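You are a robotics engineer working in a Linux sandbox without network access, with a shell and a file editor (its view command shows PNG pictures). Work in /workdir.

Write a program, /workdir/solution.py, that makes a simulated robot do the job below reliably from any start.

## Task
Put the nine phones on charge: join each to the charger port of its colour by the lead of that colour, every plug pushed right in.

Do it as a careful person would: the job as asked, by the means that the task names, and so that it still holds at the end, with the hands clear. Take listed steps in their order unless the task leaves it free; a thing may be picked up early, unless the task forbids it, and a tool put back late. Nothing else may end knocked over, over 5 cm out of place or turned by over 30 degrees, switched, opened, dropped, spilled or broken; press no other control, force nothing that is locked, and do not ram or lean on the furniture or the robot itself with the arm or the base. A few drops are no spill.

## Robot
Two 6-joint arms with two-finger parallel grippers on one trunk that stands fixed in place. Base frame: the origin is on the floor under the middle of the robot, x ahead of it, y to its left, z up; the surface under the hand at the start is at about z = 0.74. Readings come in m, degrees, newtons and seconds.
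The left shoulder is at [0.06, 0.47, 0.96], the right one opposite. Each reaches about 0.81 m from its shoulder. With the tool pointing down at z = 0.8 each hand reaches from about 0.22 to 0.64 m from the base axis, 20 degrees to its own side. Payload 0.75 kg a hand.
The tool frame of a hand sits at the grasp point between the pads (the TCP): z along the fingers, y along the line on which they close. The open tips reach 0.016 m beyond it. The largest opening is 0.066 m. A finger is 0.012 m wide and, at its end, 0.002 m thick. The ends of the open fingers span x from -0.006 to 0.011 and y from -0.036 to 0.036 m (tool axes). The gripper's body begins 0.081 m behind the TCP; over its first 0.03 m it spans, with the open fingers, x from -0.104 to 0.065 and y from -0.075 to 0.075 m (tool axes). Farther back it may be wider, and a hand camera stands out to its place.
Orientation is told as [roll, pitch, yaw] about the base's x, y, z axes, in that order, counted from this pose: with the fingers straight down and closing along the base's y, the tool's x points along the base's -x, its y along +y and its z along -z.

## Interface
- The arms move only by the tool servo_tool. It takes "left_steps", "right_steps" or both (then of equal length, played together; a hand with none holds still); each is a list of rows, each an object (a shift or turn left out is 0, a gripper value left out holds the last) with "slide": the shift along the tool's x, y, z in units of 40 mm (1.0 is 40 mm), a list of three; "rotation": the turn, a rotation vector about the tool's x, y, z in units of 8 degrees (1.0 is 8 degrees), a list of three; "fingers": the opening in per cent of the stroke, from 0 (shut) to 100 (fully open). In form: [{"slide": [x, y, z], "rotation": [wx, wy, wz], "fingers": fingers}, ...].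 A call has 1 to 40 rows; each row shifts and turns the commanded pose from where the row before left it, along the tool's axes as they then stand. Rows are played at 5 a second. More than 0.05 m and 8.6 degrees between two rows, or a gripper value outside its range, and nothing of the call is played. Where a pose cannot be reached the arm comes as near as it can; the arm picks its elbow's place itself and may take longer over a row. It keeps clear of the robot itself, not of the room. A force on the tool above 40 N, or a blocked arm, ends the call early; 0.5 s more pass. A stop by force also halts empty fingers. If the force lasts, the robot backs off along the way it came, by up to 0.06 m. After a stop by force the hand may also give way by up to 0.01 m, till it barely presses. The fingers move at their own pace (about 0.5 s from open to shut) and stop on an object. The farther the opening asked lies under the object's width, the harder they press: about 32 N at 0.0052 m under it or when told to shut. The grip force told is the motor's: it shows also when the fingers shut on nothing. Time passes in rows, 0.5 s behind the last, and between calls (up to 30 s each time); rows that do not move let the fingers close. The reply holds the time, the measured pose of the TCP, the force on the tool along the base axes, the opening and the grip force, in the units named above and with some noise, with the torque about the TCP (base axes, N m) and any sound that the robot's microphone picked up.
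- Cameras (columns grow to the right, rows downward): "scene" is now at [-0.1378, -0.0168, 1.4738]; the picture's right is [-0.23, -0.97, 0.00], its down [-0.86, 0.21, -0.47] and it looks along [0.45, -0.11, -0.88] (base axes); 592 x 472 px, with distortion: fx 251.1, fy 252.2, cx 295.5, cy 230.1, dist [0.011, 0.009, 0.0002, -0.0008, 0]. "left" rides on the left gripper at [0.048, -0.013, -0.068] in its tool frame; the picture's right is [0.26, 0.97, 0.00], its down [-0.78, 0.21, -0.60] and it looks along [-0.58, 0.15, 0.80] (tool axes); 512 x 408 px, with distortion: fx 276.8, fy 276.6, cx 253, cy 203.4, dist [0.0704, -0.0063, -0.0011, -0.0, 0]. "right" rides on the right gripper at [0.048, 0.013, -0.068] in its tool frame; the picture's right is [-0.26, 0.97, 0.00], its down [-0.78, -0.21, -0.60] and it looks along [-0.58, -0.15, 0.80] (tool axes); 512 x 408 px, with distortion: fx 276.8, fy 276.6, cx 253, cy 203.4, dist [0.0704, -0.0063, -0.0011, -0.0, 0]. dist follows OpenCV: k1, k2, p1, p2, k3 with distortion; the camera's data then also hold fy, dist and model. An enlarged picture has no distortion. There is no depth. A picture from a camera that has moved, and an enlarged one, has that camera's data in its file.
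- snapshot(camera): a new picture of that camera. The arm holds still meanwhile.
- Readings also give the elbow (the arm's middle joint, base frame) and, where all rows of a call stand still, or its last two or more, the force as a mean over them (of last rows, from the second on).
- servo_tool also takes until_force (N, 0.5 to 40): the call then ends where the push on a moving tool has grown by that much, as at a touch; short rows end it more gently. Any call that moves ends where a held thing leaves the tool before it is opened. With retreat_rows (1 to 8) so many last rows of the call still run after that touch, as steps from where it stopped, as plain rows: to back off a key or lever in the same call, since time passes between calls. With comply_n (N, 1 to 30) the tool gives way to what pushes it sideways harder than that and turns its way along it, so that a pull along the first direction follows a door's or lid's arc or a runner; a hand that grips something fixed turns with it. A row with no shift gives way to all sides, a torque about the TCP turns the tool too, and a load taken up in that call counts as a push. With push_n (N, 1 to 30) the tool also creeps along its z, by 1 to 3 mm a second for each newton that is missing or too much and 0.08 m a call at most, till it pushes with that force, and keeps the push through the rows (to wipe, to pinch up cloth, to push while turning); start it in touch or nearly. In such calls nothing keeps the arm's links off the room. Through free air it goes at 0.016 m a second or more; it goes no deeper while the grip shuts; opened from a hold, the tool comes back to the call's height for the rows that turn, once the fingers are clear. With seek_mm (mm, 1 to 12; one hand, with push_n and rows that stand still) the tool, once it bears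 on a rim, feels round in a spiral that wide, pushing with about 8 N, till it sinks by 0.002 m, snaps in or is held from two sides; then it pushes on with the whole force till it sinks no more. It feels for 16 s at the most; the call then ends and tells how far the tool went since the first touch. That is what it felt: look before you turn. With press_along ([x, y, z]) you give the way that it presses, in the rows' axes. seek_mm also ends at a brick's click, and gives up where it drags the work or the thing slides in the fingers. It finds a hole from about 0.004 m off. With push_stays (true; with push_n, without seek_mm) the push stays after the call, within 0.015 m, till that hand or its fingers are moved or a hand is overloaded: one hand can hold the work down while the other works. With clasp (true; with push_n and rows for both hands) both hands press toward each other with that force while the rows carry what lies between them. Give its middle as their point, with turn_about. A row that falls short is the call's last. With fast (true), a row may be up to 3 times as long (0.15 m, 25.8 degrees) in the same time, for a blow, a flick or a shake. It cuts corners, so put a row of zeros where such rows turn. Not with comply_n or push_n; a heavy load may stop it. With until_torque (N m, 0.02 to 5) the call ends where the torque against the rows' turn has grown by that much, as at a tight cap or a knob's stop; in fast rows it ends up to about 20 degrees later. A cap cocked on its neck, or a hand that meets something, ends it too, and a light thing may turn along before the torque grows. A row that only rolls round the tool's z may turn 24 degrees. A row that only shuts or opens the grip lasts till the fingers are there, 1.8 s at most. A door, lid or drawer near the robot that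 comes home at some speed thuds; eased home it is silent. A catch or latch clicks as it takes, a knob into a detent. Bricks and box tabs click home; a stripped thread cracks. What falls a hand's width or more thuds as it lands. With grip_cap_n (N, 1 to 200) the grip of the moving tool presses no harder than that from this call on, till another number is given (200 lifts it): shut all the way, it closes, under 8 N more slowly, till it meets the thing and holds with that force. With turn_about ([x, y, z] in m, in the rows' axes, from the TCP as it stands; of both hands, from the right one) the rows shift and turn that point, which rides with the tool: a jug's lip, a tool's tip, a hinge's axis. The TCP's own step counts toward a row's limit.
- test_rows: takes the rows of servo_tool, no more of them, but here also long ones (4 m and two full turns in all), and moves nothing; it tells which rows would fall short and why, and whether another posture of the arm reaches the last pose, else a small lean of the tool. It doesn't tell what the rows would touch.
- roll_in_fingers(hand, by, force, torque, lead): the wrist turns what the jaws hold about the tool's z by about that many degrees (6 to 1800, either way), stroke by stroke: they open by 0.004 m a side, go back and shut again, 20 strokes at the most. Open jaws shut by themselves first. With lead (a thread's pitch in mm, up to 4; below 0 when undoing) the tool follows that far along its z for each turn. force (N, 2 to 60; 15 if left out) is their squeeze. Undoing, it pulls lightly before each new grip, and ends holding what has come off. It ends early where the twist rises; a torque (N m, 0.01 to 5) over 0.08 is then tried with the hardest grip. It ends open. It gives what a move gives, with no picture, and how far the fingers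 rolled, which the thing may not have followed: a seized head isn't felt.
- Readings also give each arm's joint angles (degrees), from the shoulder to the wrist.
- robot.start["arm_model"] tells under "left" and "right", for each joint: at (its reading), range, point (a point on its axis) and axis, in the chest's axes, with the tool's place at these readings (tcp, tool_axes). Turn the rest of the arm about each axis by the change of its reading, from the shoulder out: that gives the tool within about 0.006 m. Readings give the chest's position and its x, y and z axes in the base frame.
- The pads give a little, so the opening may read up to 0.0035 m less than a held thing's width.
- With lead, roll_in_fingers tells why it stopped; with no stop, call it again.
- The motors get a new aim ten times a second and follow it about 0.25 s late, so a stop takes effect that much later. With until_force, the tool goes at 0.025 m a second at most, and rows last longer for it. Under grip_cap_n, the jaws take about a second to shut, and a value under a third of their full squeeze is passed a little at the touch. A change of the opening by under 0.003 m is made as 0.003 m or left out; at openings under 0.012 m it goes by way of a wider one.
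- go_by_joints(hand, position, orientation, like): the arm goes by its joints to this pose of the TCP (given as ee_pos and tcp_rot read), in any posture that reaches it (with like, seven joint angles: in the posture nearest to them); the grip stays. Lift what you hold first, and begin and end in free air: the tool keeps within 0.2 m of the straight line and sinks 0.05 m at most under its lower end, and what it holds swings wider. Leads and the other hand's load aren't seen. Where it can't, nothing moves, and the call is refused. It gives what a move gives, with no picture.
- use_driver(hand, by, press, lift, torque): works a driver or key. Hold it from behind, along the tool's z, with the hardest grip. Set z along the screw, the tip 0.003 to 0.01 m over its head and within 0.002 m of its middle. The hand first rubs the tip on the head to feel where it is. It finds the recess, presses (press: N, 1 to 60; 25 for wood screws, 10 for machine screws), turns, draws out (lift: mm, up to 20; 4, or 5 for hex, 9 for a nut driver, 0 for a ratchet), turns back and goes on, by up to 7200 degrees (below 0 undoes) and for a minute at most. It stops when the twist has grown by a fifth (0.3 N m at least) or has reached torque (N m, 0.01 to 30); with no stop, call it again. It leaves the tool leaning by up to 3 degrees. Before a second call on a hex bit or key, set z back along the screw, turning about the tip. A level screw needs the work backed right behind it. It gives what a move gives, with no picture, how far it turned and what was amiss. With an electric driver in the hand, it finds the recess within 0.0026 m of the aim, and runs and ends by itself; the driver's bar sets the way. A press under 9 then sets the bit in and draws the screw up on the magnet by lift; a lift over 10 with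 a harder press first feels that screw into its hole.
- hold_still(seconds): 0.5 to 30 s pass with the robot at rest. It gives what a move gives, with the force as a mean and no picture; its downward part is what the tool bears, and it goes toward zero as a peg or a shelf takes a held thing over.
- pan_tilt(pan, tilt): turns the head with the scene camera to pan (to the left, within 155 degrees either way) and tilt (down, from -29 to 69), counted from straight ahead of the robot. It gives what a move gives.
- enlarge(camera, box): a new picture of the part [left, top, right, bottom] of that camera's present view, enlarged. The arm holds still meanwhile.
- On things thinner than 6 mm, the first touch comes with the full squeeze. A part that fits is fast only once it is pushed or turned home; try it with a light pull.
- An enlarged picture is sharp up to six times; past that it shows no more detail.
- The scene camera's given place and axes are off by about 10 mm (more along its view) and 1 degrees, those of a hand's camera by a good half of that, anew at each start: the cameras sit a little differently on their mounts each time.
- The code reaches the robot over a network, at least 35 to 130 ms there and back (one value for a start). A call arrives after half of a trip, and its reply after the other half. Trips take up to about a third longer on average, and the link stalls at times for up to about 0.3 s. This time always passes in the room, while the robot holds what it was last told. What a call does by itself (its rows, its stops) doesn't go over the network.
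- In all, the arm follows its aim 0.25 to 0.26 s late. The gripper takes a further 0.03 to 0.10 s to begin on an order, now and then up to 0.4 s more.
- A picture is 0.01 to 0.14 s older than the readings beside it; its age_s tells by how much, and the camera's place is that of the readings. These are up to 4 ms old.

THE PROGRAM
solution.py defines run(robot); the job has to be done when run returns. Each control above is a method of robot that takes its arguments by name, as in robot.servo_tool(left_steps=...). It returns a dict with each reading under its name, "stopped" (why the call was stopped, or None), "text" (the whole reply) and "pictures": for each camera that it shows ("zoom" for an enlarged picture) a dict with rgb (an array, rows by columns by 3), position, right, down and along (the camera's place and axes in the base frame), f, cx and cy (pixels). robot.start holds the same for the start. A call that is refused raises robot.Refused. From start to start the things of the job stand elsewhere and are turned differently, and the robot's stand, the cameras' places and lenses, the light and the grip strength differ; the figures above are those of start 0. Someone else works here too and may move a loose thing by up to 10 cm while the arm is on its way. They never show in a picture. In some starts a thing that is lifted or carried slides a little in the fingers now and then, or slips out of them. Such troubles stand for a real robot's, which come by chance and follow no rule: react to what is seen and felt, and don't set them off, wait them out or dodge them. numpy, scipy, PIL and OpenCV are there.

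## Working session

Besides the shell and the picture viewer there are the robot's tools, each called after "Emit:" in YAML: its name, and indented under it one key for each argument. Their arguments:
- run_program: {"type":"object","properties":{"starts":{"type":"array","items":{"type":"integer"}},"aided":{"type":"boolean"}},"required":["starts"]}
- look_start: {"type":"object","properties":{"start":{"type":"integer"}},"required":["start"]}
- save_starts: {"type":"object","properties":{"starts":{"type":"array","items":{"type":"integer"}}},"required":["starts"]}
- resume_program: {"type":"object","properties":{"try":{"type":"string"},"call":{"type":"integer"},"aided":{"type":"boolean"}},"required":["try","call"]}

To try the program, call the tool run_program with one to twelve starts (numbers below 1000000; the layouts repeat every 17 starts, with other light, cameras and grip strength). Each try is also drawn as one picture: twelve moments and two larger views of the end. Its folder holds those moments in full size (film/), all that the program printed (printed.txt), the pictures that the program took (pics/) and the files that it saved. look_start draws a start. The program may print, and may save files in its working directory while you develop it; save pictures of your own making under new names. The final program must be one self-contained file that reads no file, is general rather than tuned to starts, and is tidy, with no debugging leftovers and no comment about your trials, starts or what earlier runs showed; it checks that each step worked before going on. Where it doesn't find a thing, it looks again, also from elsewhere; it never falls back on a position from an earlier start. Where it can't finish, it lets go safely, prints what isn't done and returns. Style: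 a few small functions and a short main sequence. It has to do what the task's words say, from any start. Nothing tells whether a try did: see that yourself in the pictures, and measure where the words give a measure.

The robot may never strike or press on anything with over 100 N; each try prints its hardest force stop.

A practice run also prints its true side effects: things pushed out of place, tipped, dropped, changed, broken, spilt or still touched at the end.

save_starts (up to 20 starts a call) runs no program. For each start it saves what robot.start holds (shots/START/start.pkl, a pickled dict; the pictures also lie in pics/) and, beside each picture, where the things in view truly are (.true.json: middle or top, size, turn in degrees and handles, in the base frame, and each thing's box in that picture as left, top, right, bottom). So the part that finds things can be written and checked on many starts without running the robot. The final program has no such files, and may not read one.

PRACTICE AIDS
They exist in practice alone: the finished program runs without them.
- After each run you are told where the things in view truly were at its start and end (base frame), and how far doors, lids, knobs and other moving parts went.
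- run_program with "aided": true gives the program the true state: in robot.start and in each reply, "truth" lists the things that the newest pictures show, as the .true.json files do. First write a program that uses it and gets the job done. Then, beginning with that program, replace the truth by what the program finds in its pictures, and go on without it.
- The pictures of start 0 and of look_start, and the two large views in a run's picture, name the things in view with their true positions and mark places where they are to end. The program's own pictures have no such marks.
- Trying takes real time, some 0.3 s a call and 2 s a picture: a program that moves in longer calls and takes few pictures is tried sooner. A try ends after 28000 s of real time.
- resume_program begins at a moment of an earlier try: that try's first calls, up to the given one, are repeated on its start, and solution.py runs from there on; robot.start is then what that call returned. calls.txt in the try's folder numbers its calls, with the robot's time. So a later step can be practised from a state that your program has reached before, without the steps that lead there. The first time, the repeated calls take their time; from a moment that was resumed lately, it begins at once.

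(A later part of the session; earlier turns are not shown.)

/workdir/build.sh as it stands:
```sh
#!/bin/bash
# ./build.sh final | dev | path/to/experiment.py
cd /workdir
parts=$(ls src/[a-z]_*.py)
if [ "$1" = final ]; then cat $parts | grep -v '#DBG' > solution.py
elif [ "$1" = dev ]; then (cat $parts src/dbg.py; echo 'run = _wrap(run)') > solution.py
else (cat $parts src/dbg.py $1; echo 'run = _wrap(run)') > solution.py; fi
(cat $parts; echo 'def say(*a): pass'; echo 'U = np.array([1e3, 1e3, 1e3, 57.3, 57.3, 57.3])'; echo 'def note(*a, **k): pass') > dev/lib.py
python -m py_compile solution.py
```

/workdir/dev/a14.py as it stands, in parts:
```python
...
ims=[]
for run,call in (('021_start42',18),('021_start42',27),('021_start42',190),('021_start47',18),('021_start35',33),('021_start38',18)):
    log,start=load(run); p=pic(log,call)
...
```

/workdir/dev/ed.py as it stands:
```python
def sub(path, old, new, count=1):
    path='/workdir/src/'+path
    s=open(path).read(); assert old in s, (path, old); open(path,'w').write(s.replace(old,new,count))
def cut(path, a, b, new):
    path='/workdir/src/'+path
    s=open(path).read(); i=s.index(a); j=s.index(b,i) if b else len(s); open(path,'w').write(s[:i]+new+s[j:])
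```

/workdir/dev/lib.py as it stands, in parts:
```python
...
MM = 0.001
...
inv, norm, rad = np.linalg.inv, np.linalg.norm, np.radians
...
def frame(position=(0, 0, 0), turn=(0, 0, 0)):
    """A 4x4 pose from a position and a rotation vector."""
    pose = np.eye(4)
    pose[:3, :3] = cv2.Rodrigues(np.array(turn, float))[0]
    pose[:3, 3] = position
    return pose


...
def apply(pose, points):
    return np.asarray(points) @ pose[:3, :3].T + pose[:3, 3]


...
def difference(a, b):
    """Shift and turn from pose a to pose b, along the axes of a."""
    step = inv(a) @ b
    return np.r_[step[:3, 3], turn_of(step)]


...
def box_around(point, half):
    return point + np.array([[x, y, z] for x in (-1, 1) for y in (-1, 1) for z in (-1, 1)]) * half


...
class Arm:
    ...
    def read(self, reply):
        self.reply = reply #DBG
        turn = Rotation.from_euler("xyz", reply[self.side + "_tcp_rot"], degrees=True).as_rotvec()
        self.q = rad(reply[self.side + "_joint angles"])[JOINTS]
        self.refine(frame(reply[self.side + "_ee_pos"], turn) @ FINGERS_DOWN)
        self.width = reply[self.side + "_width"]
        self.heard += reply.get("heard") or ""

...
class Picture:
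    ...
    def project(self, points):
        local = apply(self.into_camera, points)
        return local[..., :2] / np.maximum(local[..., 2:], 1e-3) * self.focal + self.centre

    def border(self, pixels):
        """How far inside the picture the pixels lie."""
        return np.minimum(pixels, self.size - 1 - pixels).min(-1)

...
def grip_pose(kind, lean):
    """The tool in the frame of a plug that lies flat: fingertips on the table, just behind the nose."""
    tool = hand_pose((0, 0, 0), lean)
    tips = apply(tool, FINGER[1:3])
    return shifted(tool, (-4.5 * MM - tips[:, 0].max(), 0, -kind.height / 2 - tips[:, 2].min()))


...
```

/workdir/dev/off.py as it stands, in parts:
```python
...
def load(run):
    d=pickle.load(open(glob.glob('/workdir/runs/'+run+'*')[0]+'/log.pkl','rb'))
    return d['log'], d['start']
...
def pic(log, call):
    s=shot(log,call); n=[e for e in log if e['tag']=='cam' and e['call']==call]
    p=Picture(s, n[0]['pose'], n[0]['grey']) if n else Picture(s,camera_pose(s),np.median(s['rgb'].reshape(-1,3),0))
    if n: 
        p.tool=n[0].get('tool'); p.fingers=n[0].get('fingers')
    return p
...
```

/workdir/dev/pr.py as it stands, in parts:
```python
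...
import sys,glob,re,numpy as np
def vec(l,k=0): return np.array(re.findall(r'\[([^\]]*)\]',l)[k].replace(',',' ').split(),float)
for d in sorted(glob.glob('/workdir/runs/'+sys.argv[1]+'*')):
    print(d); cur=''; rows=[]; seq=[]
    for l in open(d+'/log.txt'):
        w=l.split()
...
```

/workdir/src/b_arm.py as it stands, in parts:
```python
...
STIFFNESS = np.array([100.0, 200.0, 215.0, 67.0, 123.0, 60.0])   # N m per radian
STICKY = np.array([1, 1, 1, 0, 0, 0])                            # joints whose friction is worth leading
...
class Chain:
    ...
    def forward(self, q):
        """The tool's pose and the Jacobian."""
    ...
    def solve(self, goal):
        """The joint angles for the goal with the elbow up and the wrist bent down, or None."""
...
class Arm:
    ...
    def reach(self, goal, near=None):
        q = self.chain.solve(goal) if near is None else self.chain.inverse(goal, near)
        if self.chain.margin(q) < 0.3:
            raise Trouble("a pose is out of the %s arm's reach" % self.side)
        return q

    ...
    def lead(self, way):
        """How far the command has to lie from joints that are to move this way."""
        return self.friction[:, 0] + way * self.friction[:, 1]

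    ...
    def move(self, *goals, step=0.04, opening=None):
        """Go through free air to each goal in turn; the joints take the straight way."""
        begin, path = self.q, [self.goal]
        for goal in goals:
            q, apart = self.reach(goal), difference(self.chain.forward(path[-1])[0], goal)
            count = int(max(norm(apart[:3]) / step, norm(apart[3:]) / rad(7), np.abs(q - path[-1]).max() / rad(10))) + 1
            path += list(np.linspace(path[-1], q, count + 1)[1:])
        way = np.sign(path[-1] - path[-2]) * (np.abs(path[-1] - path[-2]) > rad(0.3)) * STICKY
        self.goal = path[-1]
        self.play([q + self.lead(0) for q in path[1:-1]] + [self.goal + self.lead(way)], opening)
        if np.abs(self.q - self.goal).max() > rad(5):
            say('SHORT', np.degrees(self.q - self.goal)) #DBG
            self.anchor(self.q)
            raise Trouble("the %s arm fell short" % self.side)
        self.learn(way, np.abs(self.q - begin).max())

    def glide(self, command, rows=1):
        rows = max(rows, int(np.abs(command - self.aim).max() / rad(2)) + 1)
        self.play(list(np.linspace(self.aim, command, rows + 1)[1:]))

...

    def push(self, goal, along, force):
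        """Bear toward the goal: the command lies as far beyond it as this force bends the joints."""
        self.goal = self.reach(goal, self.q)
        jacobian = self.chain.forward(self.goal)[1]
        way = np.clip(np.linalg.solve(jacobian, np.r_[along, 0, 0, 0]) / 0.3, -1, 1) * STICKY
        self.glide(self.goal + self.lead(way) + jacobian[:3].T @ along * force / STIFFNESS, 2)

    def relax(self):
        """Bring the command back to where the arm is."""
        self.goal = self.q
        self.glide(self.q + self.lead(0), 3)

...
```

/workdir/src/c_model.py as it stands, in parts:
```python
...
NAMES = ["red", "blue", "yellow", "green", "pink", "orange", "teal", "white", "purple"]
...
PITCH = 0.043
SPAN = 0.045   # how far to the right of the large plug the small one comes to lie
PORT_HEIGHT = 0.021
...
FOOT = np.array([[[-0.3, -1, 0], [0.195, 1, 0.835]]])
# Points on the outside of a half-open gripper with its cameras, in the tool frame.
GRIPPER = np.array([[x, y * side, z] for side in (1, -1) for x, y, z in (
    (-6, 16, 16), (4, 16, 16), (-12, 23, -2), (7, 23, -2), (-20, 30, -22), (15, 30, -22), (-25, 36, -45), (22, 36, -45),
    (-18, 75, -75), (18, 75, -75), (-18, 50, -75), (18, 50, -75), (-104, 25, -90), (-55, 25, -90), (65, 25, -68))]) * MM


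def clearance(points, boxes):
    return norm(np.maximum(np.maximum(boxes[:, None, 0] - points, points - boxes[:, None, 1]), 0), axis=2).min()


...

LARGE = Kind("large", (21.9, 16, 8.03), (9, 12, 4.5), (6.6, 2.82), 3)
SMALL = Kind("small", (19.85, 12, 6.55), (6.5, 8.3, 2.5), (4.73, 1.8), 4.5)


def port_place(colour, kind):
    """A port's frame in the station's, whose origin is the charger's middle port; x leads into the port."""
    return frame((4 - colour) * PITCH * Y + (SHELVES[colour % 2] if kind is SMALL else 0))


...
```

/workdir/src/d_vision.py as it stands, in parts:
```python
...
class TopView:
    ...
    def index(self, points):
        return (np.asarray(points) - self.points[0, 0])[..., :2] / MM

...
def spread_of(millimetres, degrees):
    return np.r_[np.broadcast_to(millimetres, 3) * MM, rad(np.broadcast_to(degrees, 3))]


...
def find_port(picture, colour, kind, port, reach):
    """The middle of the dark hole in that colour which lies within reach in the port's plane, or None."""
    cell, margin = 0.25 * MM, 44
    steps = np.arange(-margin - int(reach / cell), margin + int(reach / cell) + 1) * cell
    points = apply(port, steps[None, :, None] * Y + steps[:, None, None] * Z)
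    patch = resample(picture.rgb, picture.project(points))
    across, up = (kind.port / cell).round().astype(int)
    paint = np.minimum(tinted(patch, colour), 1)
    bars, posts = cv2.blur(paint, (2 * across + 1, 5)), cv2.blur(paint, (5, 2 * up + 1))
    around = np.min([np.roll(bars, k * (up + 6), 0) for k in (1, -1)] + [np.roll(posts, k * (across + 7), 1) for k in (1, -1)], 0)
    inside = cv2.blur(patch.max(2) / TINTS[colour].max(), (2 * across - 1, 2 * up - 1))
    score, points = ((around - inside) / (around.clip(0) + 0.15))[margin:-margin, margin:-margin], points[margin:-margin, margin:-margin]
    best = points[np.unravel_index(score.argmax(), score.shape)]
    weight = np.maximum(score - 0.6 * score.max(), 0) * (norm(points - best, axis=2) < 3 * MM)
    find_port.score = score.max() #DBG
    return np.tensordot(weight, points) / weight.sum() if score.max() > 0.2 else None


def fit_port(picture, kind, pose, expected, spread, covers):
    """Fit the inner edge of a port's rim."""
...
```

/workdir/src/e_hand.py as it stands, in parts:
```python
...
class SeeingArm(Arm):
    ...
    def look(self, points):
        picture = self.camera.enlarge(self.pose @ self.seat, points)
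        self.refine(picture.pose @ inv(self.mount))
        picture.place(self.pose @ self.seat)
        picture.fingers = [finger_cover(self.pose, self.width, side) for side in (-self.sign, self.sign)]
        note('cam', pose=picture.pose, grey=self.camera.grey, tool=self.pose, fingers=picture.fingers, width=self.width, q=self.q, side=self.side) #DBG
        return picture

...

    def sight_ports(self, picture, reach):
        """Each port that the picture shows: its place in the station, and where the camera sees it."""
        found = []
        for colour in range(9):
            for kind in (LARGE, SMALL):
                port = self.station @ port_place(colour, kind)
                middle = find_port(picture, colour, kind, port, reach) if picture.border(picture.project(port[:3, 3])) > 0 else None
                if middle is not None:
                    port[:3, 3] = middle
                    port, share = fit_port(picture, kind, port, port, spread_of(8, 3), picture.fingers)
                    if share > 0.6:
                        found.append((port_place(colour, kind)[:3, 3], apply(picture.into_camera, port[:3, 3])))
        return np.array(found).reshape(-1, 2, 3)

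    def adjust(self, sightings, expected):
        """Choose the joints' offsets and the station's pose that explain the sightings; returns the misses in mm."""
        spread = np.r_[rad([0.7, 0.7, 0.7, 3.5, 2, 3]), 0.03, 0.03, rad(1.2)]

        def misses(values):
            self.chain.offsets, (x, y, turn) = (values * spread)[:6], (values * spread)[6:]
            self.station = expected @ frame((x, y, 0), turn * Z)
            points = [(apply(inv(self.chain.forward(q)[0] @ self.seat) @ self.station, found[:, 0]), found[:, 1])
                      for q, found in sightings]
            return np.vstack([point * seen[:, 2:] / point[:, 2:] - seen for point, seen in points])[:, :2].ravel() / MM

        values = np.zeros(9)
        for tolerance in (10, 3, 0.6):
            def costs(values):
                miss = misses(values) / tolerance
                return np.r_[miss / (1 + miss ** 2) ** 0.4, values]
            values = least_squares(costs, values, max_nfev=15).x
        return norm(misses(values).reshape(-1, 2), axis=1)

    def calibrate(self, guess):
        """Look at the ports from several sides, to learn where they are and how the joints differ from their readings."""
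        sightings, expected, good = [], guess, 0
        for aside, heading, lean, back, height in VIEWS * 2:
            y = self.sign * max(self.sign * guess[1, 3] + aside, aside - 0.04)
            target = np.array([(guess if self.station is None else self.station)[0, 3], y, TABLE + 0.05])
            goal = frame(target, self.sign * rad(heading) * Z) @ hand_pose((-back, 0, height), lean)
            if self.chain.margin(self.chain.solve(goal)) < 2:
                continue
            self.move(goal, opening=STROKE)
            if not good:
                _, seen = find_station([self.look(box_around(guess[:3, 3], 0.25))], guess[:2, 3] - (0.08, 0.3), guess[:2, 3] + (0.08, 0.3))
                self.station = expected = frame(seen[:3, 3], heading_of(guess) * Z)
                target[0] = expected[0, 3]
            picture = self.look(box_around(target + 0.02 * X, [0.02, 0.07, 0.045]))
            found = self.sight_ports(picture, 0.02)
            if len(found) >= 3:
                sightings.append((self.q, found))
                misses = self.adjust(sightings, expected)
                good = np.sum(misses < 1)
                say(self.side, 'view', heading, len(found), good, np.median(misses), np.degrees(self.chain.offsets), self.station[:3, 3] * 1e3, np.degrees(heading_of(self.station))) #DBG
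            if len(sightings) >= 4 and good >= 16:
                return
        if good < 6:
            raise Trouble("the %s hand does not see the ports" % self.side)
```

View /workdir/tmp/a.png

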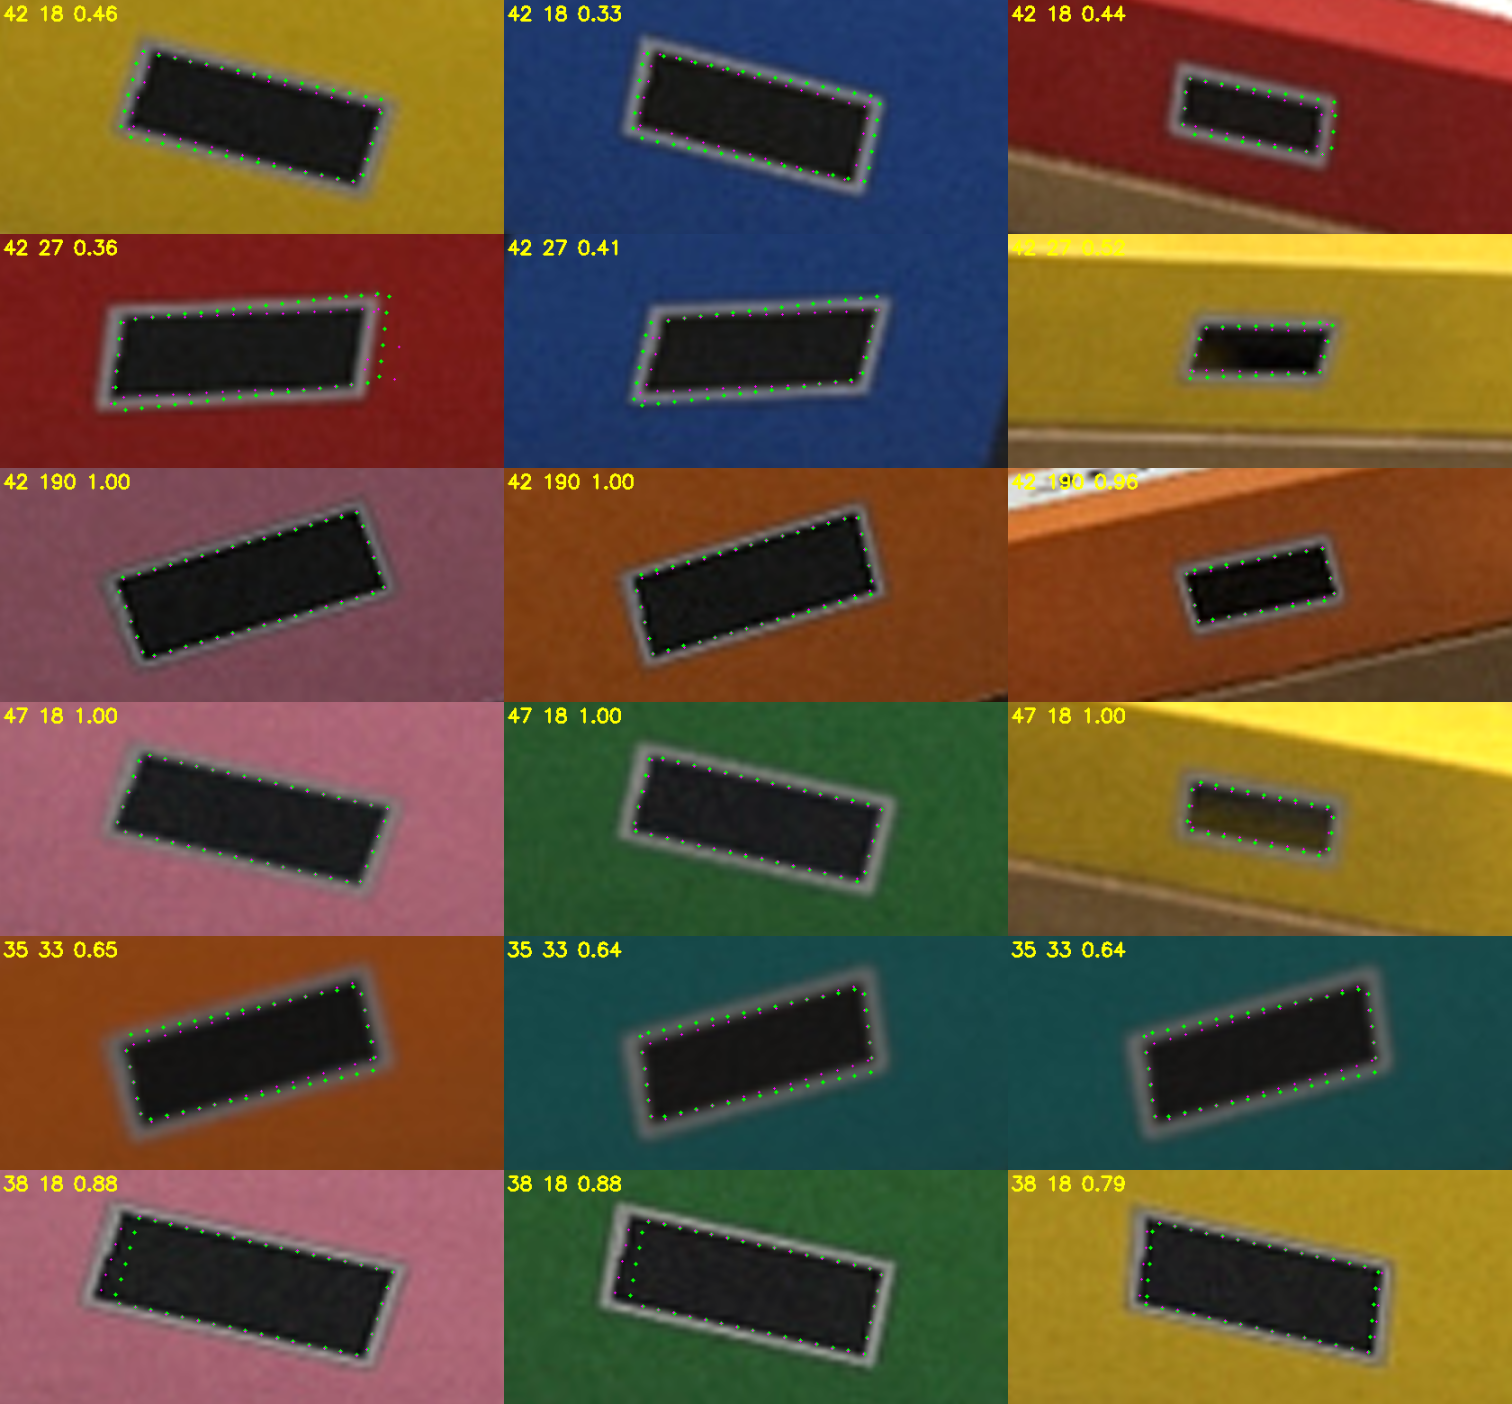

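```bash
cd /workdir/dev; cp -r ../src ../old/src_021
python - <<'E'
from ed import *
sub('c_model.py','(6.6, 2.82)','(6.6, 2.85)')
sub('c_model.py','(4.73, 1.8)','(4.75, 1.83)')
sub('d_vision.py','''    around = np.min([np.roll(bars, k * (up + 6), 0) for k in (1, -1)] + [np.roll(posts, k * (across + 7), 1) for k in (1, -1)], 0)
''','''    sides = np.sort([np.roll(posts, k * (across + 7), 1) for k in (1, -1)], 0)   # a finger may hide one of the two
    around = np.min([np.roll(bars, k * (up + 6), 0) for k in (1, -1)] + [0.25 * sides[0] + 0.75 * sides[1]], 0)
''')
E
cd ..; ./build.sh dev; cd dev; cat > a15.py <<'E'
"""offline: find_port on the insertion pictures, against the logged fit"""
from off import *
import re
for run in ('021_start47','021_start38','021_start35','021_start42'):
    log,start=load(run); L=open(glob.glob('/workdir/runs/'+run+'*')[0]+'/log.txt').read().split('\n')
    fits={e['pic']:e for e in log if e['tag']=='fit'}
    res=[]; prev=''
    for l in L:
        w=l.split()
        if len(w)<2: continue
        if 'JOIN' in l: colour=NAMES.index(w[3])
        if w[1]=='held': kind=SMALL if float(w[-1])<.013 else LARGE
        if w[1]=='port' and prev=='held' and len(res)<40:
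            c=int(w[0]); p=pic(log,c); nose=np.array(re.findall(r'\[([^\]]*)\]',l)[1].split(),float)*MM
            lean=np.degrees(np.arctan2(p.tool[0,2],-p.tool[2,2]))
            plug=p.tool@inv(grip_pose(kind,lean)); port=frame(apply(plug,kind.nose*X)-nose)
            m=find_port(p,colour,kind,port,.01); s=find_port.score
            if m is None: res.append((c,w[2],w[3],s,None)); continue
            b=port.copy(); b[:3,3]=m
            f,sh=fit_port(p,kind,b,b,spread_of((1.5,5,5),(1.5,.4,.4)),p.fingers)
            res.append((c,w[2],w[3],s,sh,(f-b)[1:3,3]*1e3))
        prev=w[1]
    print(run,len(res),'old found',sum(r[1]=='True' for r in res),'new',sum(r[4] is not None for r in res),'min score',np.percentile([r[3] for r in res],[0,10,50]))
    print([ (r[0],round(float(r[3]),2),r[4] and round(float(r[4]),2),r[5:]) for r in res if r[4] is None or r[4]<.7 or norm(r[5])>.7])
E
python a15.py
```

```text
021_start47 31 old found 26 new 30 min score [0.15 0.28 0.48]
[(500, 0.36, 0.98, (array([ 1.12, -0.35]),)), (540, 0.26, 0.93, (array([1. , 0.4]),)), (684, 0.55, 0.93, (array([-0.35, -0.96]),)), (966, 0.15, None, ()), (983, 0.31, 0.57, (array([0.39, 0.24]),)), (1070, 0.35, 0.66, (array([-0.3 , -0.22]),))]
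021_start38 40 old found 3 new 39 min score [0.2  0.31 0.36]
[(130, 0.69, 0.93, (array([-0.61, -0.37]),)), (298, 0.33, 0.82, (array([-0.92, -0.06]),)), (617, 0.23, 0.86, (array([-0.7 , -0.15]),)), (704, 0.2, None, ()), (952, 0.65, 0.93, (array([-0.47, -0.7 ]),))]
021_start35 40 old found 40 new 40 min score [0.31 0.48 0.59]
[(1402, 0.53, 0.93, (array([-0.91, -0.26]),))]
021_start42 32 old found 27 new 28 min score [-1.31  0.2   0.52]
[(308, 0.56, 0.33, (array([ 0.28, -0.07]),)), (311, 0.55, 0.32, (array([ 0.39, -0.02]),)), (314, 0.54, 0.38, (array([ 0.26, -0.04]),)), (342, 0.53, 0.25, (array([ 0.44, -0.1 ]),)), (345, 0.52, 0.25, (array([ 0.5 , -0.06]),)), (348, 0.52, 0.19, (array([-0.41, -0.04]),)), (451, 0.52, 0.24, (array([ 0.5 , -0.09]),)), (454, 0.52, 0.24, (array([ 0.54, -0.04]),)), (534, 0.52, 0.65, (array([-0.14, -0.34]),)), (551, 0.51, 0.58, (array([ 0.  , -0.34]),)), (568, 0.51, 0.4, (array([ 0.1 , -0.26]),)), (1021, -0.07, None, ()), (1276, 0.19, None, ()), (1307, -1.31, None, ()), (1344, 0.55, 0.92, (array([-0.82, -0.7 ]),)), (1443, 0.17, None, ())]
```

```bash
cd /workdir/dev; python - <<'E'
from ed import *
# ---- model
sub('c_model.py',"SPAN = 0.045   # how far to the right of the large plug the small one comes to lie","SPAN = 0.045   # how far to the left of the small plug the large one comes to lie")
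cut('c_model.py','# Points on the outside of a half-open','def clearance','''# Points on the outside of a half-open gripper with its cameras, in the tool frame.
GRIPPER = np.array([[x, y * side, z] for side in (1, -1) for x, y, z in (
    *np.linspace((-6, 16, 16), (-25, 36, -45), 7), *np.linspace((4, 16, 16), (22, 36, -45), 7),
    *np.linspace((0, 16, 16), (0, 42, -45), 7), (-18, 75, -75), (18, 75, -75), (-18, 50, -75), (18, 50, -75),
    (-104, 25, -90), (-55, 25, -90), (65, 25, -68))]) * MM


''')
# ---- arm
sub('b_arm.py','''        if np.abs(self.q - self.goal).max() > rad(5):
''','''        if norm(difference(self.pose, goals[-1]) * [1, 1, 1, 0.2, 0.2, 0.2]) > 0.03:
''')
cut('b_arm.py','    def push(self','    def relax','''    def bearing(self, q, way, force):
        """The command that presses from these joint angles with that force, while the tool moves this way."""
        jacobian = self.chain.forward(q)[1]
        way = np.clip(np.linalg.solve(jacobian, np.r_[way, 0, 0, 0]) / 0.3, -1, 1) * STICKY
        return q + self.lead(way) + jacobian[:3].T @ force / STIFFNESS

    def push(self, goal, along, force):
        """Bear toward the goal: the command lies as far beyond it as this force bends the joints."""
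        self.goal = self.reach(goal, self.q)
        self.glide(self.bearing(self.goal, along, along * force), 2)

''')
# ---- calibration
cut('e_hand.py','    def sight_ports','    def adjust','''    def sight_ports(self, picture, reach):
        """Each port that the picture shows: its place in the station, and where the camera sees it."""
        found = []
        for colour, kind in PLUGS:
            port = self.station @ port_place(colour, kind)
            middle = find_port(picture, colour, kind, port, reach) if picture.border(picture.project(port[:3, 3])) > 0 else None
            for far in (0, 0.08, -0.08, 0.16, -0.16) if middle is not None else ():
                port[:3, 3] = middle + far * (middle - picture.eye)
                seen, share = fit_port(picture, kind, port, port, spread_of(10, 4), picture.fingers)
                if share > 0.7:
                    found.append((port_place(colour, kind)[:3, 3], apply(picture.into_camera, seen[:3, 3])))
                    break
        return np.array(found).reshape(-1, 2, 3)

''')
sub('c_model.py','''def port_place(''','''PLUGS = [(colour, kind) for colour in reversed(range(9)) for kind in (SMALL, LARGE)]   # in the order of the work


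def port_place(''')
sub('c_model.py','4.5)\n\n\nPLUGS','4.5)\nPLUGS')
sub('e_hand.py','''            picture = self.look(box_around(target + 0.02 * X, [0.02, 0.07, 0.045]))
''','''            target[1] = np.clip(y, *self.station[1, 3] + np.array([-0.125, 0.125]))
            picture = self.look(box_around(target + 0.02 * X, [0.02, 0.07, 0.045]))
''')
E
grep -n "sub\|range" ../src/b_arm.py | head; python - <<'E'
import pickle,numpy as np
s=pickle.load(open('/workdir/shots/0/start.pkl','rb')); print(s['arm_model']['left']['range'], s['arm_model']['right']['range'])
E
```

```text
18:        self.low, self.high = rad(model["range"])[JOINTS].T
39:        for _ in range(25):
113:            for parts in range(int(max(norm(step[:3]) / 0.049, norm(step[3:]) / rad(8.4))) + 1, 0, -1):
125:        for first in range(0, len(rows), 40):
[[-175.0, 175.0], [-104.0, 70.0], [0.0, 0.0], [2.0, 178.0], [-175.0, 175.0], [-105.0, 126.0], [-175.0, 175.0]] [[-175.0, 175.0], [-104.0, 70.0], [0.0, 0.0], [2.0, 178.0], [-175.0, 175.0], [-105.0, 126.0], [-175.0, 175.0]]
```

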